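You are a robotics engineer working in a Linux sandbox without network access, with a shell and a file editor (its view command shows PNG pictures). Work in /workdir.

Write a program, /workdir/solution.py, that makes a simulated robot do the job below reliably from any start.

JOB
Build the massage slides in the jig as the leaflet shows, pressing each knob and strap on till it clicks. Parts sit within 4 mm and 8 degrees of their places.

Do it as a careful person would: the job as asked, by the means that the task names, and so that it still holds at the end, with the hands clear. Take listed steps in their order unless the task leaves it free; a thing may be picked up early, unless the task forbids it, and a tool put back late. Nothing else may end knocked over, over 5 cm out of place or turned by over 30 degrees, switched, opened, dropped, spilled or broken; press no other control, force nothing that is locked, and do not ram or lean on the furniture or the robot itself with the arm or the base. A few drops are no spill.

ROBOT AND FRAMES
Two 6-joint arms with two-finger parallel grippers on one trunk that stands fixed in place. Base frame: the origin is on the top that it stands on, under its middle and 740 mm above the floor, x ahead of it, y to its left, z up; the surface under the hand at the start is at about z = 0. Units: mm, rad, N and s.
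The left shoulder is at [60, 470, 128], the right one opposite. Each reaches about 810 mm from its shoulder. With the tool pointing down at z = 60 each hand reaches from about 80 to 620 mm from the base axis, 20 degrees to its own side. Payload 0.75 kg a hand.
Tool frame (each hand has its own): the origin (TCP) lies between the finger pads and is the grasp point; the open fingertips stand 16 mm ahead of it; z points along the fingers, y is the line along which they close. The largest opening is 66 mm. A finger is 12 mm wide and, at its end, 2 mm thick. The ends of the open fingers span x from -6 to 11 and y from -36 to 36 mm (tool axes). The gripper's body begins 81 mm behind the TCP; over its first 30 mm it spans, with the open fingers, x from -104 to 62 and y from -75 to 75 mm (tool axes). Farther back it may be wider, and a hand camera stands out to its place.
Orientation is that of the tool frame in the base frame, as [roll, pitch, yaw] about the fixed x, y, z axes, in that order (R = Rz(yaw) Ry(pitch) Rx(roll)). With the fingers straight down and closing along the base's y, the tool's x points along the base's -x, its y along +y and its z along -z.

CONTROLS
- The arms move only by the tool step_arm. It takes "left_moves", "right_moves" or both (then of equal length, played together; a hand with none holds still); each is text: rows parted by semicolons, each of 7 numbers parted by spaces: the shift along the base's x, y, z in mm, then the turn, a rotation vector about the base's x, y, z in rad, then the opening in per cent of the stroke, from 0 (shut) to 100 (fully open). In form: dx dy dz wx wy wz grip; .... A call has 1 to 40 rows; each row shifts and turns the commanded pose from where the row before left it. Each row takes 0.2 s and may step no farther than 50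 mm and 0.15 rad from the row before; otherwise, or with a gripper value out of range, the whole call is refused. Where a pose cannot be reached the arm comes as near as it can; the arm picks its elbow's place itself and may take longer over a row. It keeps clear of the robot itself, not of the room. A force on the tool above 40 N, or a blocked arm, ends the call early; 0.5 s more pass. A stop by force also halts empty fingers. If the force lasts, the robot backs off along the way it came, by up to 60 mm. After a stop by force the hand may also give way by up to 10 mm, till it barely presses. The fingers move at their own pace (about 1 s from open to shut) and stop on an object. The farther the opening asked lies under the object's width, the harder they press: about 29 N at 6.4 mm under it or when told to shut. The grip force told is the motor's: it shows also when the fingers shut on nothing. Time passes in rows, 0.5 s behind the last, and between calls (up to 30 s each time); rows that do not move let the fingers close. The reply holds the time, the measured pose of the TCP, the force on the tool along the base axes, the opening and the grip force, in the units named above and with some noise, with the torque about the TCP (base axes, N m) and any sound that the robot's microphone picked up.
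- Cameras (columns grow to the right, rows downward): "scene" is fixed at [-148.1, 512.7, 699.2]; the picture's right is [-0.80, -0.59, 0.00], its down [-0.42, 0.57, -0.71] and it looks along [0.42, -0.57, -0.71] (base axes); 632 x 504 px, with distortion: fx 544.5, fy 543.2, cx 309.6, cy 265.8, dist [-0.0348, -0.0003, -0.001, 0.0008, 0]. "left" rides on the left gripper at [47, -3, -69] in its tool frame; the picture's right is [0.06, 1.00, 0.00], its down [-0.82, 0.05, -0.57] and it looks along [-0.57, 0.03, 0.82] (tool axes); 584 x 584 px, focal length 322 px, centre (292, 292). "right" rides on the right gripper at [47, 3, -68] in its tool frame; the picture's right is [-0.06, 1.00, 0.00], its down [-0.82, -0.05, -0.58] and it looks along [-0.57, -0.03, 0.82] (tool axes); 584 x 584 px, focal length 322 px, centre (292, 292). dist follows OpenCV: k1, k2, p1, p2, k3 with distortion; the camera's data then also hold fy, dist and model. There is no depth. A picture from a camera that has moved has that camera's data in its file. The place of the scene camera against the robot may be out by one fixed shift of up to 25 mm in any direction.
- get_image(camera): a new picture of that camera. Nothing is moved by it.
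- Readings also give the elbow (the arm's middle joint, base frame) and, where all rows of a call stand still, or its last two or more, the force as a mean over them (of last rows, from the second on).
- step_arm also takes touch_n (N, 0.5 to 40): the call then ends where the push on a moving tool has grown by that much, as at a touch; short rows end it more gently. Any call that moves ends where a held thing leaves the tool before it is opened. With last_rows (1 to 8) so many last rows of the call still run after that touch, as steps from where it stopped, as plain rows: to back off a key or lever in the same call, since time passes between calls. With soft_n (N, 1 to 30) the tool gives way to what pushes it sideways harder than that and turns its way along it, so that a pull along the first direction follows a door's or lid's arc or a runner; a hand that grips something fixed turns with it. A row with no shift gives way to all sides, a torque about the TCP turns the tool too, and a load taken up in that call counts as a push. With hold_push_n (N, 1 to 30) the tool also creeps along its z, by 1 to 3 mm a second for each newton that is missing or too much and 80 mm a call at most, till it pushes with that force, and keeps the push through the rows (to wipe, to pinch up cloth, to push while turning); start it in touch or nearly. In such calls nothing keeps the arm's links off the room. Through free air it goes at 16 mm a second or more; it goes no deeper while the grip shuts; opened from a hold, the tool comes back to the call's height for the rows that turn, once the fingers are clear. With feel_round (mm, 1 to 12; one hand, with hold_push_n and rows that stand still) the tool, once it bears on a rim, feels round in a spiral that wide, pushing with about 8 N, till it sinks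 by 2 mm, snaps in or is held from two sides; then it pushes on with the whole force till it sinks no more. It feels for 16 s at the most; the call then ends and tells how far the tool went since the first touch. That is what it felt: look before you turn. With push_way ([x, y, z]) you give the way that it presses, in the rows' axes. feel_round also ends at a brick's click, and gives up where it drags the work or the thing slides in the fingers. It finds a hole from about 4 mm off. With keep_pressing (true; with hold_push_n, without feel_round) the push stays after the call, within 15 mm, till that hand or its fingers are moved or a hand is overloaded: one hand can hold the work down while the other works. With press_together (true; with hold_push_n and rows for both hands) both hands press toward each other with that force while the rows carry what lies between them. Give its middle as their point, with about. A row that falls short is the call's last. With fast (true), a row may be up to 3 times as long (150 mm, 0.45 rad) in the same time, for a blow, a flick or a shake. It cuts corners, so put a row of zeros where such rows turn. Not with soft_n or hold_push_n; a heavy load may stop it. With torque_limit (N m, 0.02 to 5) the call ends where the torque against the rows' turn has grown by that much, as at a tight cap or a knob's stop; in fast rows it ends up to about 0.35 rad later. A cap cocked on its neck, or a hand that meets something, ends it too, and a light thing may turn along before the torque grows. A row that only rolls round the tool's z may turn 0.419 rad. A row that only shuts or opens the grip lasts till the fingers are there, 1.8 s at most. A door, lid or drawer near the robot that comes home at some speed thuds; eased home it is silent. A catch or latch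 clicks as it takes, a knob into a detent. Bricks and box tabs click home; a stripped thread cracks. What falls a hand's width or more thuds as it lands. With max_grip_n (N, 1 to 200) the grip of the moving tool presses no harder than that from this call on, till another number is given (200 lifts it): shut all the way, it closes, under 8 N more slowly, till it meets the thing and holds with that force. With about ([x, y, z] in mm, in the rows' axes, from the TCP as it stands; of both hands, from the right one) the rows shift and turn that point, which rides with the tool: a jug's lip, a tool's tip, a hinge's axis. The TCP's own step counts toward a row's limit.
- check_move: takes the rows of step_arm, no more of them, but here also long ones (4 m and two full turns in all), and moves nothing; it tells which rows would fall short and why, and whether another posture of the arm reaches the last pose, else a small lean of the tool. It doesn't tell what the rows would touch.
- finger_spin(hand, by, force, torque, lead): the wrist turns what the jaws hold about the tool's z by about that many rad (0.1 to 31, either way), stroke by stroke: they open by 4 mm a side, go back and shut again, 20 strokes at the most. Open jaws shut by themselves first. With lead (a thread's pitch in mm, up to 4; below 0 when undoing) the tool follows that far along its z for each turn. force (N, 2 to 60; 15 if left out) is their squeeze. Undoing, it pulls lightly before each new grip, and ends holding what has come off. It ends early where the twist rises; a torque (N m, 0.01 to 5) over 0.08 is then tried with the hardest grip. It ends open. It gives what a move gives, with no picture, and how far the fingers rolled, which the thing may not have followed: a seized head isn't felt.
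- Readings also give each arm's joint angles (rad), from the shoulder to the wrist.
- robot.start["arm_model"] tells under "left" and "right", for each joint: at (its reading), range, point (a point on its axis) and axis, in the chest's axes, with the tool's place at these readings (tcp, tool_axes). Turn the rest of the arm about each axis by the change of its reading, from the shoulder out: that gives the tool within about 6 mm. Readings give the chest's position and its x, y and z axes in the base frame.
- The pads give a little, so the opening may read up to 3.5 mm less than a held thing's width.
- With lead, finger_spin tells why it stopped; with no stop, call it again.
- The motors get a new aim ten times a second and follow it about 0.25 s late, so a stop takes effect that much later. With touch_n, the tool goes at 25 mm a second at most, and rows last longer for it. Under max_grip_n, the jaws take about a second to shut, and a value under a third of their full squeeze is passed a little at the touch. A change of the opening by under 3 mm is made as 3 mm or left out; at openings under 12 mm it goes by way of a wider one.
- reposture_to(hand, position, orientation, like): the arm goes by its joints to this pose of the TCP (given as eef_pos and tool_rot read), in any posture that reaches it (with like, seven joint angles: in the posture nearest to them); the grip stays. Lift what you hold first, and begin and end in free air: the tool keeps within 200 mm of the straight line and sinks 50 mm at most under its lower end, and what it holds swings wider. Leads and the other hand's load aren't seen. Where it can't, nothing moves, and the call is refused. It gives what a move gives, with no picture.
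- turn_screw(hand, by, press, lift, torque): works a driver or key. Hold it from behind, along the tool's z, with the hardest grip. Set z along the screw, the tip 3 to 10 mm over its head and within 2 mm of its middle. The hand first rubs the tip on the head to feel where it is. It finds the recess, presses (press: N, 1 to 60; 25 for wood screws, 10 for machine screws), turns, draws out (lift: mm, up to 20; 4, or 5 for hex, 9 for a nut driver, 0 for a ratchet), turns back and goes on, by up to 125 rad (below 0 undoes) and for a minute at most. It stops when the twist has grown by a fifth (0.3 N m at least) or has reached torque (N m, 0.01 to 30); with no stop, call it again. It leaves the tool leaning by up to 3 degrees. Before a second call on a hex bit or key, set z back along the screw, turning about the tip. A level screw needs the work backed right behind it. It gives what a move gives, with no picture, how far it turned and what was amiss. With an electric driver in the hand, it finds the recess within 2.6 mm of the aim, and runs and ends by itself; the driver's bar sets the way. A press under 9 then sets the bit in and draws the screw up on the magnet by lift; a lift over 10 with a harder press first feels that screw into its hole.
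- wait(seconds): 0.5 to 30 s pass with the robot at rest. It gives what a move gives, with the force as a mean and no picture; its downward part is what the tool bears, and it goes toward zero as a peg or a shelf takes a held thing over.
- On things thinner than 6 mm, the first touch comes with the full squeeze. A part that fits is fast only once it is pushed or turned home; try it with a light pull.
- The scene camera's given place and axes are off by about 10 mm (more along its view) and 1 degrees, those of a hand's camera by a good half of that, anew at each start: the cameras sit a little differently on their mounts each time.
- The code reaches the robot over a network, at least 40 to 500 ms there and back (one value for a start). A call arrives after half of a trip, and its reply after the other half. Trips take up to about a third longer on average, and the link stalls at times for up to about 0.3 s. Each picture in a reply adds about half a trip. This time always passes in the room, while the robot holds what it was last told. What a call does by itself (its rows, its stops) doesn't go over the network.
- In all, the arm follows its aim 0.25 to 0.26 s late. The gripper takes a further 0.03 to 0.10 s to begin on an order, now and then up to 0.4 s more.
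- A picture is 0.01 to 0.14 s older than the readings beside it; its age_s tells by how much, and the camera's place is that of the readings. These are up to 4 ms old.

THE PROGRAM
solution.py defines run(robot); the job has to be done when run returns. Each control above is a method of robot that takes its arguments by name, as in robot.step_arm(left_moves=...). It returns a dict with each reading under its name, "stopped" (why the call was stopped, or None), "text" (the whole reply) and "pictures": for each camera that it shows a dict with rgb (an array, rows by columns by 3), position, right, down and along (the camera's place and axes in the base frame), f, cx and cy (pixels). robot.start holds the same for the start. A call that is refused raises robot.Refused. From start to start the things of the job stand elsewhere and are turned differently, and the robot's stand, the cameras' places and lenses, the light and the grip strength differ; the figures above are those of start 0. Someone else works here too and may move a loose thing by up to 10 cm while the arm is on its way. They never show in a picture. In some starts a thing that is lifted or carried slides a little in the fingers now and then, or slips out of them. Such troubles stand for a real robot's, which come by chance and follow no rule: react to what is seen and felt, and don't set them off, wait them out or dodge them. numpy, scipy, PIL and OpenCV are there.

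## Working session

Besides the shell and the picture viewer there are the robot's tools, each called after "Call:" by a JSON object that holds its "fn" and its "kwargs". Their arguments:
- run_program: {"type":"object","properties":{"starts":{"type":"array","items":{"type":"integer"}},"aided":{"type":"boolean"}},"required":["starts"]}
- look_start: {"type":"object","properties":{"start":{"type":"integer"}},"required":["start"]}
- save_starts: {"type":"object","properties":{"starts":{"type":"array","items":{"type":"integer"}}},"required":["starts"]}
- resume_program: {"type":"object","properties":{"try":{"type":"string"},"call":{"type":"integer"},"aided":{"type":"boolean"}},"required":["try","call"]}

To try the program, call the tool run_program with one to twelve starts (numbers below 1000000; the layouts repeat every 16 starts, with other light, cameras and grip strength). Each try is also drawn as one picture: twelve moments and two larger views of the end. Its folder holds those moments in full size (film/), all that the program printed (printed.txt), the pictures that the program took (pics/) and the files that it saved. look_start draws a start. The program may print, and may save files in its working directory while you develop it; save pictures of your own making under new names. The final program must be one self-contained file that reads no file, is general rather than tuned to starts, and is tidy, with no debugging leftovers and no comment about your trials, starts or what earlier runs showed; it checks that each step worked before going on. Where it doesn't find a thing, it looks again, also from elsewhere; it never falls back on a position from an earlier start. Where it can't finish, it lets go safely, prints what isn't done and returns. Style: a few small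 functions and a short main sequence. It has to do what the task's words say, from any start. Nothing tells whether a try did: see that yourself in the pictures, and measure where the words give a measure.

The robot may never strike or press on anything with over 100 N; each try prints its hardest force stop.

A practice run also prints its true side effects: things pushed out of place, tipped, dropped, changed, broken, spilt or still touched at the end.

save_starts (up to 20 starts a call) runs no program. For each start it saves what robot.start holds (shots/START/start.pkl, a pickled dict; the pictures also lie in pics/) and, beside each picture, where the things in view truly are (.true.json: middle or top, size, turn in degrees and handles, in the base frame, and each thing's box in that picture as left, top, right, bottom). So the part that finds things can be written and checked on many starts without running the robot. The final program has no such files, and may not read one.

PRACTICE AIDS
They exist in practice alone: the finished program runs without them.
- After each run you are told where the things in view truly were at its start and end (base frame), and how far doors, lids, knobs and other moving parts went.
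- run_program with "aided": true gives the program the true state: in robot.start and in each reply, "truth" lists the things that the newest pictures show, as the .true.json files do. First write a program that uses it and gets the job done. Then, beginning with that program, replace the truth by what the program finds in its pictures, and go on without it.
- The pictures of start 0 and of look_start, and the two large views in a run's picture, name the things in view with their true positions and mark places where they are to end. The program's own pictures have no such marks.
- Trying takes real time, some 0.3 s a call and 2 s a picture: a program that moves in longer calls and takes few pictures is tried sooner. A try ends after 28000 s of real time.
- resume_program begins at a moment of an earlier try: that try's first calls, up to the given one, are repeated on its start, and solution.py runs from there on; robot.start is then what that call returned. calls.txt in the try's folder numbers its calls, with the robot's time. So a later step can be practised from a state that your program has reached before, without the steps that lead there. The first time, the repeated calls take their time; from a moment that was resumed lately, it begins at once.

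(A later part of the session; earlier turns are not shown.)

```bash
cd /workdir && sed -n 800,1240p solution.py
```

```text
def tray_kind(half=(108, 61), floor=4.0):
    probes = [('tray', along_loop(box_loop(0, 0, np.add(half, grow), floor), 6)[0], weight)
              for grow, weight in ((-9, 1), (9, -1))]
    edge = along_loop(box_loop(0, 0, half, 2), 5)
    corners = box_loop(0, 0, np.subtract(half, 1))
    blocks = [((-half[0], -half[1], -floor), (*half, 0))]
    blocks += [np.sort(ends, 0) + ((-1, -1, 0), (1, 1, 3)) for ends in zip(corners, np.roll(corners, 1, 0))]
    return Kind('tray', 2, blocks, solid=slab(*blocks[0]),
                marks=lambda shot, T, rough=False: [(*far_side(shot, T, *edge), DARK, False)],
                rests=[Rest([frame((0, 0, floor))], probes, turns(36, np.pi))], cell=5, least=0.5, sway=1e-4)


SOLES = {foot: sole_kind(foot) for foot in MIRROR}
KNOBS = {'red': knob_kind('red', 6, 11.8, 16.3), 'green': knob_kind('green', 6, 9.85, 14.6),
         'white': knob_kind('white', 4, 8.15, 14.1)}
STRAP, TRAY = strap_kind(), tray_kind()
PARTS = [*SOLES.values(), *KNOBS.values(), STRAP]
JIG = Kind('jig', 1, JIG_BLOCKS, marks=jig_marks, cell=5, least=0.6)
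LEAFLET = Kind('leaflet', 1, [((-215, -150, -220), (215, 310, 0))], solid=slab((-215, 0, -2), (215, 305, 0)), least=0.7)
SLOTS = [slab((x - SLOT_HALF[0], SLOT_Y - SLOT_HALF[1], -1), (x + SLOT_HALF[0], SLOT_Y + SLOT_HALF[1], 0))
         for x in (-SLOT_X, SLOT_X)]
ARM_FOOT = Solid([moved(circle(0, 0, r, 8)[0], z=z)
                  for r, z in ((0, 0), (115, 0), (115, 25), (70, 30), (70, 150), (0, 150))])


def is_knob(kind):
    return kind in KNOBS.values()


def is_sole(kind):
    return kind in SOLES.values()


# ---------------------------------------------------------------- seeing parts, lying or held

def refit(shot, kind, T, shift=8.0):
    """The pose of a resting part that is thought to lie about at T."""
    reach = float(np.clip(shift * shot.f / norm(shot.pose[:3, 3] - T[:3, 3]), 4, 25))
    spin, rise = 0.1, 2 + 60 * kind.sway if kind.sway > 1e-3 else 0.2
    rough = fit(shot, T, lambda s, P: kind.marks(s, P, True), (shift, shift, min(rise, 1.5), 1e-3, 1e-3, spin),
                (reach, reach, reach / 2, 4))
    return fit(shot, rough.pose, kind.marks, (shift, shift, rise, kind.sway, kind.sway, spin), (5, 4, 3, 2))


def agrees(found, kind):
    return found.share > kind.least and found.count > 25


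def likelihood(found):
    """A fit's merit against others in the same place: many marks tell of a hole; in doubt, a part is upright."""
    return found.share + max(0, found.count - 90) / 100 + 0.05 * (found.pose[2, 2] > 0.5)


def centre_of(kind, T):
    return apply(T, np.mean(kind.blocks[0], 0))


def candidates(shot, kind, near, spread, level, count, least):
    """Places where a picture may show a part of that kind on a level; for each, the poses that it may have."""
    for rest in kind.rests:
        probes = [(tone, moved(pts, z=level), weight) for tone, pts, weight in rest.probes]
        for score, T in search([shot], probes, near, spread, rest.yaws, kind.cell, count):
            if score > least:
                yield raised(T, level) @ rest.poses


def spot(shot, kind, near, spread, level=0.0):
    """Fits of the parts of a kind that a picture shows around a place, the best first."""
    found = [max((refit(shot, kind, T) for T in poses), key=likelihood)
             for poses in candidates(shot, kind, near, spread, level, kind.count, 0.4)]
    return sorted((f for f in found if agrees(f, kind)), key=likelihood, reverse=True)


def spot_propped(shot, kind, near, spread):
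    """Fits of a sole or strap that lies askew on other things, each begun from many scattered poses."""
    def loose_fit(T, reaches):
        return fit(shot, T, kind.marks, (10, 10, 10, 0.15, 0.15, 0.1), reaches)

    size, found = np.max(kind.blocks), []
    x = np.random.default_rng(0).normal(size=(40, 6)) * (size / 12, size / 12, 3, 9 / size, 9 / size, 0.05)
    x[1::2, 5] += np.pi * (kind is not STRAP)
    for T, in candidates(shot, kind, near, spread, 12, 2, 0.3):
        centre = centre_of(kind, T)
        starts = frame(centre + x[:, :3], rot(Z, x[:, 5]) @ turn(x[:, 3:] * (1, 1, 0))) @ frame(-centre) @ T
        best = max((loose_fit(S, (16, 12, 10, 8, 6, 5, 4, 3, 2)) for S in starts), key=likelihood)
        found.append(loose_fit(best.pose, (8, 6, 5, 4, 3, 2)))
    return [f for f in found if agrees(f, kind)]


PADS = frame((2.5, 0, 11))
SHIFTS = [frame(p) for p in ((0, 0, 0), (5, 0, 0), (-5, 0, 0), (0, 0, 5))]
PIVOTS = [PADS @ frame(R=rot(Y, a)) @ inv(PADS) for a in np.arange(-7, 8) * 0.07]


def fit_held(view, kind, grip, held, leeway, reaches):
    """How well a part that sits about at `held` in the tool frame fits a picture, and where it sits by that fit."""
    def marks(shot, T):
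        return [(pts * scale[:3], tangents * scale[:3], *look) for pts, tangents, *look in kind.marks(shot, T * scale)]

    scale = np.ones(4)
    if grip.squashes is not None and view.opening < 0.85 * grip.width:
        scale[grip.squashes] = max(0.47, view.opening / grip.width)
    found = fit(view, view.tool @ held, marks, leeway, reaches, view.tool[:3, :3])
    inside = kind.solid.mask(view, found.pose * scale) * view.free > 0
    fill = ((view.tone('tan') > 0) == is_sole(kind))[inside].sum() / (inside.sum() + 1)
    enough = min(1, found.count / (22 if is_knob(kind) else 50))
    return found.share * min(1, fill / 0.9) ** 3 * enough, inv(view.tool) @ found.pose


def spot_held(view, kind, grip, held, measured):
    """The best such fit of a part that may have slid in the fingers. A knob's depth in them is measured only once."""
    leeway, slides, good = (3, 3, 2.5, 0.08, 0.08, 0.08), [a @ b for a, b in product(SHIFTS, PIVOTS)], 0.92
    first = leeway, (16, 12, 8, 6, 5, 4, 3, 2, 2)[2 * measured:]
    if is_knob(kind):
        leeway, slides, good = (3, 1.5, 2.5, 1e-4, 1e-4, 1e-4), SHIFTS, 0.68
        first = ((3, 1.5, 0.03, 1e-4, 1e-4, 1e-4), (4, 3, 2)) if measured else (leeway, first[1])
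    merit, pose = fit_held(view, kind, grip, held, *first)
    if merit > good and grip.final:
        return merit, pose
    other = max((fit_held(view, kind, grip, slide @ held, leeway, (20, 16, 12, 8, 5, 4, 3, 2)) for slide in slides),
                key=lambda f: f[0])
    return other if other[0] > merit + 0.08 else (merit, pose)


# ---------------------------------------------------------------- what the readings are out by

ERROR_SPREAD = np.array([0.03] * 6 + [1.0] * 3 + [0.008] * 3)
Sighting = namedtuple('Sighting', 'q seen weight level')


def note(shot, kind, T, level=np.nan):
    """Keep a good fit for the calibration: of the jig, or of a loose flat thing whose height `level` is known."""
    found = fit(shot, T, kind.marks, [15] * 3 + [0.06] * 3, (4, 3, 2))
    if found.share > 0.7 and found.count > 170:
        blur = 4 * inv(found.weight) + np.diag([0.5] * 3 + [0.003] * 3) ** 2
        shot.arm.sightings.append(Sighting(shot.q, inv(shot.pose) @ found.pose, blur, level))


def calibrate(arms, jig):
    """Set the arms' errors so that all sightings agree. Gives the jig's pose."""
    sets = []
    for arm in arms:
        if arm.sightings:
            q, seen, blur, level = map(np.array, zip(*arm.sightings))
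            loose = np.isfinite(level)
            blur[loose] += np.diag([1e6, 1e6, 0, 0, 0, 1e3])
            sets.append((arm, q, arm.mount @ seen, np.linalg.cholesky(inv(blur)), loose, np.where(loose, level, 0)))

    def jig_at(x):
        return frame((x[0], x[1], JIG_HEIGHT), rot(Z, x[2]))

    def misfit(x):
        out = []
        for (arm, q, seen, weight, loose, level), errors in zip(sets, x[3:].reshape(-1, 12)):
            T = arm.true_pose(q, errors) @ seen
            flat = frame(np.c_[T[:, :2, 3], level], rot(Z, yaw_of(T)))
            out += [np.einsum('ni,nij->nj', gap(T, np.where(loose[:, None, None], flat, jig_at(x))), weight).ravel(),
                    errors / ERROR_SPREAD]
        return np.concatenate(out)

    start = np.r_[jig[:2, 3], yaw_of(jig), np.ravel([s[0].errors for s in sets])]
    x = optimize.least_squares(misfit, start, loss='soft_l1', f_scale=2.0, x_scale='jac', max_nfev=25).x
    for (arm, *_), errors in zip(sets, x[3:].reshape(-1, 12)):
        arm.errors = errors
    return jig_at(x)


# ---------------------------------------------------------------- keeping clear of things

def box(T, low, high):
    return inv(T @ frame(np.add(low, high) / 2)), np.subtract(high, low) / 2


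TABLE = box(frame(), (-900, -1500, -100), (1500, 1500, 0))
ROBOT = [box(frame(), (-55, -55, 0), (55, 55, 900))] + [
    box(frame(SHOULDER[side] * (1, 1, 0), rot(Z, a)), (-103, -43, 0), (103, 43, 140))
    for side in SHOULDER for a in np.radians([0, 45, 90, 135])]


def hand_balls(opening):
    """The hand as balls: x, y, z in the tool frame, and radius."""
    y = opening / 2
    half = [(3, y + 2, 13, 3), (3, y + 6, 0, 8), (0, y + 12, -20, 14), (0, y + 20, -50, 22), (0, 55, -100, 25),
            (40, 30, -100, 22), (-84, 12, -105, 25)]
    return np.array(half + [(x, -y, z, r) for x, y, z, r in half] +
                    [(50, 0, -80, 14), (-45, 0, -100, 25), (-60, 0, -145, 40), (0, 0, -150, 45), (0, 0, -205, 48)])


def distance(pts, boxes):
    """Signed distance from points to the nearest box."""
    nearest = np.inf
    for B, half in boxes:
        d = abs(apply(B, pts)) - half
        nearest = np.minimum(nearest, norm(np.maximum(d, 0)) + np.minimum(d.max(-1), 0))
    return nearest


def clearance(T, balls, boxes):
    return (distance(apply(T, balls[:, :3]), boxes) - balls[:, 3]).min(-1)


def route(arm, goal, balls, boxes):
    """The shortest way of the joints to a pose that keeps well clear, rising and drawing in as far as needed."""
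    def drawn_back(T):
        inward = (SHOULDER[arm.side] - T[:3, 3]) * (1, 1, 0)
        reach = norm(inward)
        return [frame(inward / reach * min(d, max(0, reach - 260)) + (0, 0, min(up, max(0, 330 - T[2, 3])))) @ T
                for d, up in ((0, 0), (0, 40), (20, 90), (80, 30), (90, 140), (180, 230))]

    def cost(path):
        T = arm.true_pose(path)
        steps = norm(np.diff(T[:, :3, 3], axis=0, prepend=here[None, :3, 3])) + 5
        tight = np.maximum(0, 22 - clearance(T, balls, boxes + ROBOT)) / 5
        return (steps * (1 + tight ** 2 + 3000 * np.maximum(0, -arm.slack(T)))).sum()

    here = arm.pose
    return min((np.vstack([arm.line(here, a), arm.arc(a, b), arm.line(b, goal)])
                for a, b in product(drawn_back(here), drawn_back(goal))), key=cost)


def viewpoints(arm, point, distances, boxes):
    """The poses that the arm can take from which its camera sees a point well, and how far each leans."""
    yaw, lean, away = np.array(list(product(np.radians(np.arange(-180, 180, 15)), np.radians(np.arange(-50, 21, 10)),
                                            distances))).T
    T = frame(point, tool_down(yaw, lean)) @ frame(-arm.mount[:3, 3] - away[:, None] * (-0.27, 0, 0.96))
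    good = (arm.slack(T) > 0.06) & (clearance(T, hand_balls(FULL_OPENING), boxes + ROBOT) > 35)
    return T[good], abs(lean[good])


# ---------------------------------------------------------------- choosing arm, grip and way

BACK = frame((0, 0, -50))
Hop = namedtuple('Hop', 'arm grip local target last cost')


def grip_costs(arm, kind, poses, boxes, failures):
    """For each pose of a part and each grip: the cost of the best of the grip's symmetric forms, and which that is.

    In the first pose, where the part lies now, a cramped grip will do. After failures, chance has a say."""
    T = poses[:, None, None] @ kind.symmetries @ np.array([grip.pose for grip in kind.grips])[:, None]
    q = arm.joints(T)
    slack = np.min([arm.slack(P) for P in (T, T @ BACK, raised(T, 45))], 0)
    cost = np.where(slack > 0, 0.2 * abs(q[..., 5]) + 0.5 * abs(q[..., 3]) + 10 * np.maximum(0, 0.15 - slack), np.inf)
    cost += min(failures, 5) * np.random.default_rng(failures).random(cost.shape[1:])
    for i, grip in enumerate(kind.grips):
        cost[:, i][T[:, i, :, 2, 2] > -grip.steep] = np.inf
        reached = np.isfinite(cost[:, i])
        tools = np.stack([T[:, i][reached], T[:, i][reached] @ BACK])
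        room, own = (clearance(tools, hand_balls(grip.opening), b).min(0) for b in (boxes, ROBOT))
        tight = np.maximum(0, 2 - room) + 20 * (room < -2) + np.maximum(0, 15 - own) / 2
        least_room = np.where(reached.nonzero()[0] == 0, -15, -2)
        cost[:, i][reached] += np.where((room > least_room) & (own > -12), grip.cost + tight, np.inf)
    return cost.min(2), cost.argmin(2)


def first_hop(arms, kind, poses, boxes, failures, direct=True):
    """The first move on the cheapest way of a part from the first pose to the second; the others are possible stops."""
    cost, form = (np.hstack(x) for x in zip(*(grip_costs(arm, kind, poses, boxes, failures) for arm in arms)))
    cost[2:] += np.maximum(0, 70 - clearance(poses[2:], np.array(kind.balls, float), boxes[1:] + ROBOT))[:, None] / 80
    to_go = np.where([grip.final for _ in arms for grip in kind.grips], cost[1], np.inf)
    target = np.ones(len(to_go), int)
    for by_choice in (True, True, True, direct) if len(poses) > 2 else ():
        by_stop = cost[2:] + (cost[2:] + to_go).min(1, keepdims=True) + 5
        as_before = by_choice & (to_go <= by_stop.min(0))
        target, to_go = np.where(as_before, target, by_stop.argmin(0) + 2), np.where(as_before, to_go, by_stop.min(0))
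    best = (cost[0] + to_go).argmin()
    if np.isfinite(cost[0, best] + to_go[best]):
        arm, grip = arms[best // len(kind.grips)], kind.grips[best % len(kind.grips)]
        here, there = kind.symmetries[form[[0, target[best]], best]]
        return Hop(arm, grip, here @ grip.pose, poses[target[best]] @ there @ inv(here), target[best] == 1,
                   cost[0, best] + to_go[best])


# ---------------------------------------------------------------- the bench

# Places (x, outward y) and leans of a hand from which its side of the table is surveyed.
SURVEY = [(170, 690, 0), (300, 660, 0), (260, 420, 0), (400, 480, -0.2), (400, 200, -0.2), (300, 170, 0), (170, 200, 0)]
UPRIGHT_YAWS = np.radians(np.arange(-130, -49, 4))

# Where the parts may lie, and what is to be kept well clear of there: the next station, its sign, and the wall.
# Each is given by its lowest and its highest corner, with y counted from the jig.
WORK_AREA = np.array([(25, -690), (720, 560)])
KEEP_OUT = [((120, 580, 0), (760, 1300, 30)), ((535, 525, 0), (630, 1300, 110)), ((765, -900, 0), (900, 1300, 900))]


class Step:
    """A step of the leaflet: a part of some kind goes to a seat on a base, which is the jig or a sole."""

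    def __init__(self, kind, base, seat):
        self.kind, self.base, self.seat = kind, base, frame(seat)
        self.done, self.moves, self.failures = False, 0, 0


def leaflet_steps():
    return ([Step(kind, JIG, (POCKET_X * MIRROR[foot], 0, SOLE_HEIGHT)) for foot, kind in SOLES.items()]
            + [Step(KNOBS[colour], SOLES[foot], (x * MIRROR[foot], y, 0))
               for colour, foot in product(KNOBS, SOLES) for x, y, c in PEGS if c == colour]
            + [Step(STRAP, sole, (0, SLOT_Y, 0)) for sole in SOLES.values()])


class Thing:
    """Something on the table, and where it was last seen."""

    def __init__(self, kind, pose):
        self.kind, self.pose = kind, pose

    @property
    def at(self):
        return centre_of(self.kind, self.pose)

    @property
    def boxes(self):
        return [box(self.pose, *block) for block in self.kind.blocks]

    @property
    def upright(self):
        return self.pose[2, 2] > 0.9

    @property
    def shape(self):
        return self.kind.solid, self.pose


class Bench:
    """The two arms and all that is known about the table."""

    def __init__(self, robot):
        self.arms = [Arm(robot, side) for side in SHOULDER]
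        self.jig = self.working = None
        self.steps, self.things, self.shots, self.misses = leaflet_steps(), [], [], []
        self.dice = np.random.default_rng(0)

    @property
    def to_do(self):
        return [step for step in self.steps if not step.done]

    def step_of(self, sole):
        return next(step for step in self.steps if step.kind is sole.kind)

    def place_of(self, step):
        return self.all(step.base)[0].pose @ step.seat

    def all(self, *kinds):
        """The known things of some kinds, but for the knobs and straps that are fast on a sole."""
        return [t for t in self.things if t.kind in kinds]

    def riders(self, things):
        """The knobs and straps that are fast on any of these things."""
        return [Thing(step.kind, t.pose @ step.seat) for t, step in product(things, self.steps)
                if step.done and is_sole(step.base) and step.base is t.kind]

    def shapes(self, kinds, but=None, above=-np.inf):
        """The shapes of all things of some kinds, loose or fast, whose middle is above a height."""
        return [t.shape for t in self.things + self.riders(self.things)
                if t.kind in kinds and t is not but and t.at[2] > above]

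    def missing(self, kinds, spare=0):
        """Those of the kinds of which not all parts are known."""
        fast = [step.kind for step in self.steps if step.done and is_sole(step.base)]
        return [kind for kind in kinds if len(self.all(kind)) + fast.count(kind) < kind.count + spare]

    def obstacles(self, but=None):
        things = [t for t in self.things if t is not but]
        beyond = [box(frame((0, self.jig.at[1], 0)), *block) for block in KEEP_OUT if self.jig]
        return [TABLE] + beyond + [b for t in things + self.riders(things) for b in t.boxes]

    def backdrop(self, kind):
        """The shapes against which a part's outline does not show."""
        if kind is not STRAP:
            return []
        return ([(rim, self.jig.pose) for rim in RIMS] + [(ARM_FOOT, frame(p * (1, 1, 0))) for p in SHOULDER.values()]
                + [(slot, sole.pose) for slot, sole in product(SLOTS, self.all(*SOLES.values()))]
                + [t.shape for t in self.riders(self.things) if t.kind is STRAP])

    def in_work_area(self, pts):
        p = pts[..., :2] - (0, self.jig.at[1])
        return ((p > WORK_AREA[0]) & (p < WORK_AREA[1])).all(-1)

    def levels(self, point, spread=0.0, but=None):
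        """The heights of all that a small part could lie on, within some way of a point."""
        return {0} | {round(t.pose[2, 3] + high[2]) for t in self.all(JIG, TRAY, *SOLES.values()) if t is not but
                      for (_, high), (B, half) in zip(t.kind.blocks, t.boxes)
                      if (abs(apply(B, point)) < half + spread)[:2].all()}

    def is_awkward(self, thing):
        """Whether it is a knob that has fallen over, or that lies where it may be leaning on something."""
        if not is_knob(thing.kind):
            return False
        around = apply(thing.pose, moved(circle(0, 0, thing.kind.balls[0][3] + 1)[0], z=2))
        return not thing.upright or thing.pose[2, 3] > 6 or distance(around, self.obstacles(thing)).min() < 0

    def go(self, arm, goal, within=6.0, load=None):
        """Take one arm to a pose, with the other one out of its way. `load` is the part that it holds."""
        if self.working not in (None, arm):
            self.park(self.working)
        self.working = arm
        if arm.adrift:
            arm.take_aim()
        balls = hand_balls(max(arm.opening, arm.grip))
        if load:
            carried = np.array(load.kind.balls, float)
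            carried[:, :3] = apply(inv(arm.pose) @ load.pose, carried[:, :3])
            balls = np.vstack([balls, carried])
        arm.run(route(arm, goal, balls, self.obstacles(load)), within)

    def park(self, arm):
        self.go(arm, frame((280, -MIRROR[arm.side] * 620, 320), tool_down(0)), 20)
        self.working = None

    def leave(self):
        """Set down whatever is still held, right where it is, and take the hand away."""
        arm = self.working
        if arm and arm.grip == 0:
            arm.send(arm.line(arm.pose, raised(arm.pose, 18 - arm.pose[2, 3])), touch_n=6)
            arm.set_grip(FULL_OPENING)
        if arm:
            persist(self.park, arm, arm)

    def look_from(self, arm, T):
        arm.grip = FULL_OPENING
        with suppress(Trouble):
            self.go(arm, T, 12)
        return arm.look()

    def look_at(self, point, distances=(240, 300)):
        """A picture of a place, from one of the easier viewpoints."""
        choices = []
        for arm in self.arms:
            views, lean = viewpoints(arm, point, distances, self.obstacles())
            cost = 3 * lean + abs(arm.joints(views)) @ (0, 0, 0, 1, 0, 0.4) + 0.6 * (arm is not self.working)
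            choices += zip(cost + views[:, 2, 3] / 150 + self.dice.random(len(cost)), [arm] * len(cost), views)
        if choices:
            return self.look_from(*min(choices, key=lambda c: c[0])[1:])

    def collect(self, kind, sights, spare=0):
        """Add the parts of a kind that are new in some pictures. `sights` holds (picture, place, spread)."""
        fits = []
        for shot, near, spread in sights:
            view = shot.without(self.shapes([kind, LEAFLET]) + self.backdrop(kind), ['red', 'green'] * is_sole(kind))
            if is_knob(kind):
```

```bash
cd /workdir && sed -n 1240,1655p solution.py
```

```text
            if is_knob(kind):
                fits += [f for level in self.levels(near, spread) for f in spot(view, kind, near, spread, level)
                         if max(self.levels(centre_of(kind, f.pose))) == level]
            else:
                fits += spot(view, kind, near, spread)
                if not fits and kind in PARTS and spread < 200:
                    fits += spot_propped(view, kind, near, spread)
        for found in sorted(fits, key=lambda f: -f.count * f.share ** 3):
            new = Thing(kind, found.pose)
            taken = ROBOT + [b for t in self.things + self.riders(self.things) if t.kind is kind for b in t.boxes]
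            doubts = sum(t.kind is kind and norm(t.at - new.at) < 15 for t in self.misses)
            if self.missing([kind], spare) and self.in_work_area(new.at) and distance(new.at, taken) > 5 and doubts < 2:
                self.things.append(new)

    def hunt(self, kinds, hints):
        """Look at the hinted places, then at ever farther ones, until no part of those kinds is missing."""
        grid = [np.array((x, y + self.jig.at[1], 0)) for x in (100, 250, 400, 550) for y in range(-600, 501, 180)]
        grid.sort(key=lambda p: norm(p - hints).min())
        for count in (4, len(grid), len(grid)):
            for point in [*hints, *hints, *grid[:count]]:
                if not self.missing(kinds):
                    return
                shot = self.look_at(point)
                for kind in self.missing([*kinds, *(t.kind for t in self.misses)]) if shot else []:
                    self.collect(kind, [(shot, point, 170)])
            self.misses = []
        if self.missing(kinds):
            raise Trouble('a %s was not found' % self.missing(kinds)[0].name)

    def lose(self, thing):
        self.things.remove(thing)
        self.misses.append(thing)

    def inspect(self, knob):
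        """Find a knob and its loose neighbours anew from close above, where it shows how they lie. Gives the knob."""
        shot = self.look_at(knob.at, (150, 180, 220))
        if not shot:
            raise Trouble('a %s lies out of reach' % knob.kind.name)
        near = [t for t in self.all(*KNOBS.values()) if norm(t.at - knob.at) < 45]
        self.things = [t for t in self.things if t not in near]
        for kind in KNOBS.values():
            self.collect(kind, [(shot, knob.at, 56)], spare=1)
        self.misses += [t for t in near if self.missing([t.kind])]
        again = [t for t in self.all(knob.kind) if norm(t.at - knob.at) < 30]
        if not again:
            raise Trouble('the %s is not where it was' % knob.kind.name)
        return min(again, key=lambda t: norm(t.at - knob.at))

    def survey(self, height):
        """Look over the whole table with each hand's camera, and find the jig."""
        self.park(self.arms[1])
        self.shots = []
        for arm in self.arms:
            shots = [self.look_from(arm, frame((x, -MIRROR[arm.side] * y, height), tool_down(0, lean)))
                     for x, y, lean in SURVEY]
            arm.learn_camera(shots)
            self.shots += shots
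        self.find_jig()

    def recalibrate(self):
        self.jig.pose = calibrate(self.arms, self.jig.pose)
        for shot in self.shots:
            shot.develop()

    def find_jig(self):
        fits = [f for shot in self.shots for f in spot_jig(shot, (330, 0), 520)]
        if not fits:
            raise Trouble('the jig was not found')
        self.jig = Thing(JIG, max(fits, key=lambda f: f.count).pose)
        self.things = [self.jig]
        for found in fits:
            if norm(found.pose[:3, 3] - self.jig.at) < 150:
                note(found.shot, JIG, found.pose)
        for shot, kind in product(self.shots, SOLES.values()):
            for found in spot(shot, kind, *sight_of(shot)[1:]):
                note(shot, kind, found.pose, SOLE_HEIGHT)
        self.recalibrate()

    def find_leaflet(self):
        shots = [s for s in self.shots if np.isnan([seen.level for seen in s.arm.sightings]).any()]
        _, T = search(shots, LEAFLET_PROBES, apply(self.jig.pose, (0, 220, 0)), 170, UPRIGHT_YAWS, 5)[0]
        best = max((fit(s, T, leaflet_marks, [15, 15, 3, 0.01, 0.01, 0.06], (10, 8, 5, 3, 2)) for s in shots),
                   key=lambda f: f.count * f.share)
        self.things.append(Thing(LEAFLET, (best.pose if agrees(best, LEAFLET) else T) @ LEAFLET_FACE))

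    def calibrate_on(self, arm, thing, count):
        """Look at the jig or a sole from postures that differ as much as they can."""
        views, lean = viewpoints(arm, thing.at, (240, 320, 420), self.obstacles())
        q = arm.joints(views)
        easy = (abs(q[:, 5]) < 2.0) & (abs(q[:, 3]) < 0.7) & (views[:, 2, 3] < 330)
        views, q, lean = views[easy], q[easy], lean[easy]
        taken, picks = [s.q for s in arm.sightings] or [arm.q], []
        for _ in range(min(count, len(views))):
            picks.append((norm((q[:, None] - taken) * (2, 2, 2, 1.5, 1, 0.6)).min(1) - lean).argmax())
            taken.append(q[picks[-1]])
        for i in sorted(picks, key=lambda i: q[i, 5]):
            shot = self.look_from(arm, views[i])
            self.shots.append(shot)
            for found in spot_jig(shot, thing.at, 100) if thing is self.jig else spot(shot, thing.kind, thing.at, 140):
                note(shot, thing.kind, found.pose, np.nan if thing is self.jig else SOLE_HEIGHT)
        self.recalibrate()

    def take_stock(self, kinds):
        """Find the large parts anew, in the pictures so far and, if need be, in more."""
        self.things = self.all(JIG, LEAFLET)
        for kind in kinds:
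            self.collect(kind, [sight_of(shot) for shot in self.shots])
        self.hunt(kinds, apply(self.jig.pose, [(400, 0, 0), (-400, 0, 0)]))

    def get_to_know(self):
        """Survey the table, calibrate both arms, and find all the parts."""
        persist(self.survey, 330, 290, 310)
        self.find_leaflet()
        self.take_stock(SOLES.values())
        for arm in self.arms[::-1]:
            self.calibrate_on(arm, self.jig, 5)
            self.calibrate_on(arm, min(self.all(*SOLES.values()), key=lambda t: norm(t.at - SHOULDER[arm.side])), 3)
        self.take_stock([*SOLES.values(), TRAY, STRAP])
        self.hunt(KNOBS.values(), np.array([t.at for t in self.all(TRAY)]))

    def free_stops(self, thing):
        """Poses in which a part could be laid down on the bare table, no farther from upright than it is now."""
        kind, boxes = thing.kind, self.obstacles(thing)[1:] + ROBOT
        spots = np.array([[(x, y + self.jig.at[1], 0)] for x in range(70, 480, 40) for y in range(-520, 441, 40)])
        poses = np.concatenate([frame(spots, rot(Z, turns(min(12, len(rest.yaws))))).reshape(-1, 4, 4) @ pose
                                for rest in kind.rests for pose in rest.poses if pose[2, 2] > thing.pose[2, 2] - 0.5])
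        balls = np.array(kind.balls, float)
        poses = poses[self.in_work_area(apply(poses, balls[:, :3]) - (25, 0, 0)).all(1)]
        poses = poses[clearance(poses, balls, boxes) > 22]
        return self.dice.permutation(poses)[:700]

    def plan(self, thing, goal, failures):
        """The next move of a part: straight to its goal where that is easy, else by way of the best stops."""
        ends, boxes, direct = np.array([thing.pose, goal]), self.obstacles(thing), not self.is_awkward(thing)
        hop = direct and first_hop(self.arms, thing.kind, ends, boxes, failures)
        if not hop or hop.cost > 5:
            hop = first_hop(self.arms, thing.kind, np.vstack([ends, self.free_stops(thing)]), boxes, failures, direct)
        if not hop:
            raise Trouble('no way was found for a %s' % thing.kind.name)
        return hop


def sight_of(shot):
    """A picture with the place that it shows best, and how far round it."""
    return shot, shot.on_plane(shot.centre * (1, 0.65), 0), int(shot.pose[2, 3])


def spot_jig(shot, near, spread):
    score, T = search([shot], JIG_PROBES, near, spread, UPRIGHT_YAWS, JIG.cell)[0]
    found = score > 0.2 and fit(shot, raised(T, JIG_HEIGHT), jig_marks, [15] * 3 + [0.06] * 3, (10, 10, 6, 4, 3, 2))
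    return [found] if found and found.share > 0.7 else []


# ---------------------------------------------------------------- handling a part

# Where to aim a press: toward the shoulder, as a push drags the hand outward, and aside.
AIMS = [(0.5, 0), (1.3, 0), (0.5, 1), (0.5, -1), (-0.3, 0)]


class Errand:
    """One arm takes a part and brings it to its place, or to a stop on the way there."""

    def __init__(self, bench, step, thing):
        self.bench, self.step, self.thing, self.kind = bench, step, thing, thing.kind
        self.hop = bench.plan(thing, bench.place_of(step), step.failures)
        self.arm, self.base, self.origin = self.hop.arm, bench.all(step.base)[0], thing.pose
        self.held, self.measured = None, False      # the part's pose in the tool frame, and whether a picture gave it
        self.sounds_before = len(self.arm.sounds)

    def run(self):
        shot = self.approach()
        if is_sole(self.kind) and self.lies_in_pocket(shot):
            self.step.done = True
            return
        self.take()
        if not self.hop.last:
            self.set_down(self.hop.target)
        elif is_sole(self.kind):
            self.lay_in(self.bring_over())
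        else:
            self.press_on(self.bring_over())

    def find_lying(self, shot, shift):
        """Bring the part's pose up to date. Gives the shift and turn from where it was thought to be."""
        bench, thing, kind = self.bench, self.thing, self.kind
        if is_knob(kind) and not thing.upright:
            return np.zeros(6)
        shot = shot.without(bench.shapes(PARTS, thing, thing.at[2] - 12) + bench.backdrop(kind))
        found = refit(shot, kind, thing.pose, shift)
        if is_knob(kind) or not agrees(found, kind):
            for other in spot(shot, kind, thing.at, 15, max(bench.levels(thing.at, 0, thing)))[:1]:
                found = other if likelihood(other) > likelihood(found) + 0.1 else found
        if found.share < min(0.65, kind.least) or found.count < 25:
            bench.lose(thing)
            raise Trouble('the %s is not where it was' % kind.name)
        change, thing.pose = gap(thing.pose, found.pose), found.pose
        return change

    def find_held(self):
        """Take a picture, and measure in it how the part sits in the fingers, in which it may have slid."""
        shot, kind, grip = self.arm.look(), self.kind, self.hop.grip
        if not self.holds():
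            raise Trouble('the %s has slipped out of the fingers' % kind.name)
        self.thing.pose = shot.tool @ self.held
        if is_knob(kind) and not grip.final:
            return shot
        view = shot.without(self.bench.backdrop(kind) + [t.shape for t in self.bench.riders([self.thing])])
        merit, held = spot_held(view, kind, grip, self.held, self.measured)
        if merit > (0.55 if grip.final else 0.8):
            self.held, self.measured, self.thing.pose = held, True, shot.tool @ held
        elif grip.final:
            raise Trouble('the %s does not sit well in the fingers' % kind.name)
        return shot

    def find_base(self, shot):
        """Bring the pose of the jig or of a sole in it up to date. A sole that is not seen has to be laid in anew."""
        def near(T):
            return fit(shot, T, base.kind.marks, [3] * 3 + [0.015] * 3, (12, 8, 5, 3, 2))

        bench, base = self.bench, self.base
        shot = shot.without(bench.shapes(PARTS, base, base.at[2]))
        found = near(base.pose)
        if found.share < 0.85 and is_sole(base.kind):
            starts = [frame((x, y, 0)) @ base.pose for x, y in product((-4, 0, 4), repeat=2)]
            found = max([found, *map(near, starts)], key=lambda f: f.share * f.count)
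        if agrees(found, base.kind):
            base.pose = found.pose
        elif is_sole(base.kind):
            bench.step_of(base).done = False
            raise Trouble('the %s is not seen under the %s' % (base.kind.name, self.kind.name))

    def lies_in_pocket(self, shot):
        view = shot.without(self.bench.shapes(PARTS))
        jig = fit(view, self.base.pose, jig_marks, [3] * 3 + [0.015] * 3, (8, 5, 3, 2))
        off = gap(jig.pose @ self.step.seat, self.thing.pose)
        return norm(off[:2]) < 4.5 and off[2] < 2.5 and norm(off[3:]) < 0.035

    def holds(self):
        return self.arm.grip == 0 and self.arm.opening > 0.3 * self.hop.grip.width

    def clicked(self):
        return self.arm.sounds[self.sounds_before:][-1:] == ['snap']

    def approach(self):
        """Bring the open hand near the part, and see that it is still there. Gives the picture."""
        self.arm.grip = self.hop.grip.opening
        self.bench.go(self.arm, self.thing.pose @ self.hop.local @ BACK, 3)
        shot = self.arm.look()
        change = self.find_lying(shot, 8)
        if norm(change[:3]) > 15 or norm(change[3:]) > 0.2:
            raise Trouble('the %s has been moved' % self.kind.name)
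        return shot

    def take(self):
        arm, self.origin = self.arm, self.thing.pose
        arm.move(self.origin @ self.hop.local @ frame((0, 0, -22)), 2)
        arm.move(self.origin @ self.hop.local, 1.2)
        self.held = inv(arm.pose) @ self.origin
        arm.set_grip(0)
        if not self.holds():
            raise Trouble('the fingers shut beside the %s' % self.kind.name)
        arm.move(raised(arm.pose, 40), 6)
        self.find_held()

    def carry_over(self, pose, height):
        self.thing.pose = self.arm.pose @ self.held
        self.bench.go(self.arm, raised(pose, height) @ inv(self.held), 2.5, self.thing)

    def height_over(self, pose):
        return (self.arm.pose @ self.held)[2, 3] - pose[2, 3]

    def lower(self, pose, heights):
        """Go down in short steps, each of which makes up for the error of the one before, until the part bears."""
        for height in heights:
            q = self.arm.steer(raised(pose, height) @ inv(self.held), self.held[:3, 3])
            if not self.arm.follow([q], height > self.kind.entry):
                raise Trouble('the %s was stopped on its way down' % self.kind.name)
            if self.height_over(pose) > height + 3 and self.arm.force[2] > 7:
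                return

    def release(self):
        """Open the fingers and draw back."""
        self.thing.pose = self.arm.pose @ self.held
        self.arm.relax()
        self.arm.set_grip(self.hop.grip.opening)
        with suppress(Trouble):
            self.arm.move(self.arm.pose @ BACK, 8)

    def set_down(self, pose):
        self.carry_over(pose, 35)
        self.find_held()
        self.lower(pose, (20, 14, 10, 6, 3, 0, -3))
        self.release()
        self.find_lying(self.arm.look(), 8)

    def bring_over(self):
        """Carry the part to above its place. Gives its seat on the base, turned the way in which it is held."""
        form = inv(self.bench.place_of(self.step)) @ self.hop.target
        seat = self.step.seat @ min(self.kind.symmetries, key=lambda S: norm(gap(form, S)[3:]))
        self.carry_over(self.base.pose @ seat, self.kind.hovers[0])
        self.find_base(self.find_held())
        return seat

    def align(self, seat):
        """Hover just over the part's place and measure both in one picture. Gives the part's goal."""
        self.arm.move(raised(self.base.pose @ seat, self.kind.hovers[1]) @ inv(self.held), 1.5)
        self.find_base(self.find_held())
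        return self.base.pose @ seat

    def lay_in(self, seat):
        """Lower a sole into its pocket, and see that it lies flat in it."""
        goal = self.align(seat)
        self.lower(goal, (10, 7.5, 4, 0, -3))
        self.release()
        shot, self.thing.pose = self.arm.look(), goal
        self.find_lying(shot, 4)
        if not self.lies_in_pocket(shot):
            raise Trouble('the %s does not lie flat in its pocket' % self.kind.name)
        self.step.done = True

    def press(self, goal):
        """Lower the part and push till it clicks: firmly once it has begun to go in, else only lightly."""
        arm, entry = self.arm, self.kind.entry
        self.lower(goal, (entry + 2.5, entry + 0.5, *np.arange(entry - 2, -1.5, -2.5)))
        for _ in range(14):
            height = self.height_over(goal)
            if self.clicked():
                return
            if height < -4 or arm.force[2] > (10 if height > entry - 2.5 else 30):
                break
            if not arm.push(6):
                raise Trouble('the push on the %s was stopped' % self.kind.name)
        arm.relax()     # a click that comes late is heard before the part is lifted again

    def press_on(self, seat):
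        """Press a knob or strap on till it clicks, at a few aims in turn."""
        for inward, aside in AIMS:
            goal = self.align(seat)
            self.press(frame(rot(Z, self.arm.q[0]) @ (-inward, aside, 0)) @ goal)
            if self.clicked():
                return self.let_go()
        raise Trouble('the %s did not click' % self.kind.name)

    def let_go(self):
        """A part that has clicked on and stays on when the fingers open is done with; any other must be found anew."""
        self.release()
        if self.clicked():
            self.step.done = True
            self.bench.things.remove(self.thing)
        else:
            self.bench.lose(self.thing)

    def give_up(self, rise):
        """After trouble: lay a part that is still held, and not yet fast, back where it came from."""
        if self.arm.grip == 0:
            self.arm.set_grip(0)
            if self.clicked() or not self.holds():
                return self.let_go()
            if self.arm.adrift:
                self.arm.take_aim()
            self.arm.move(raised(self.arm.pose, rise), 8)
            self.carry_over(self.origin, 35)
            self.lower(self.origin, (20, 15, 10, 6, 3, 0))
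            self.release()


# ---------------------------------------------------------------- the job

MOST_MOVES = 30


def choose(bench, kind):
    """The loose part of a kind to move next: one that may be in the way, else the one that makes all the ways short."""
    bench.hunt([kind], np.array([bench.jig.at] + [t.at for t in bench.misses if t.kind is kind])[-1:] * (1, 1, 0))
    loose = bench.all(kind)
    for thing in filter(bench.is_awkward, loose):
        return thing
    goals = [bench.place_of(step)[:3, 3] for step in bench.to_do if step.kind is kind]
    return loose[optimize.linear_sum_assignment([[norm(t.at - goal) ** 2 for t in loose] for goal in goals])[1][0]]


def work_on(bench, step):
    """Make one move toward the end of a step."""
    step.moves += 1
    if step.moves > MOST_MOVES:
        raise Trouble('a %s could not be put in its place' % step.kind.name)
    thing, errand = choose(bench, step.kind), None
    try:
        if bench.is_awkward(thing) or is_knob(thing.kind) and step.failures:
            thing = bench.inspect(thing)
        errand = Errand(bench, step, thing)
        errand.run()
    except Trouble as why:
        print('Trying again: %s.' % why)
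        step.failures += 1
        if errand:
            persist(errand.give_up, 20, 40, 10)


def all_fast(bench):
    """Whether every knob and strap has clicked on, and none has been heard to come off since."""
    sounds = [sound for arm in bench.arms for sound in arm.sounds]
    return sounds.count('snap') - sounds.count('pop') >= len(bench.riders(bench.things))


def run(robot):
    bench = Bench(robot)
    try:
        bench.get_to_know()
        while bench.to_do:
            work_on(bench, bench.to_do[0])
        print('Both slides are built.' if all_fast(bench) else 'Not done: a part was heard to come loose again.')
    except Exception as why:        # whatever stops the job, the hands must let go safely
        print('Stopped: %s. Not in place: %s.' % (why, ', '.join(step.kind.name for step in bench.to_do)))
    with suppress(Trouble, robot.Refused):
        bench.leave()
```

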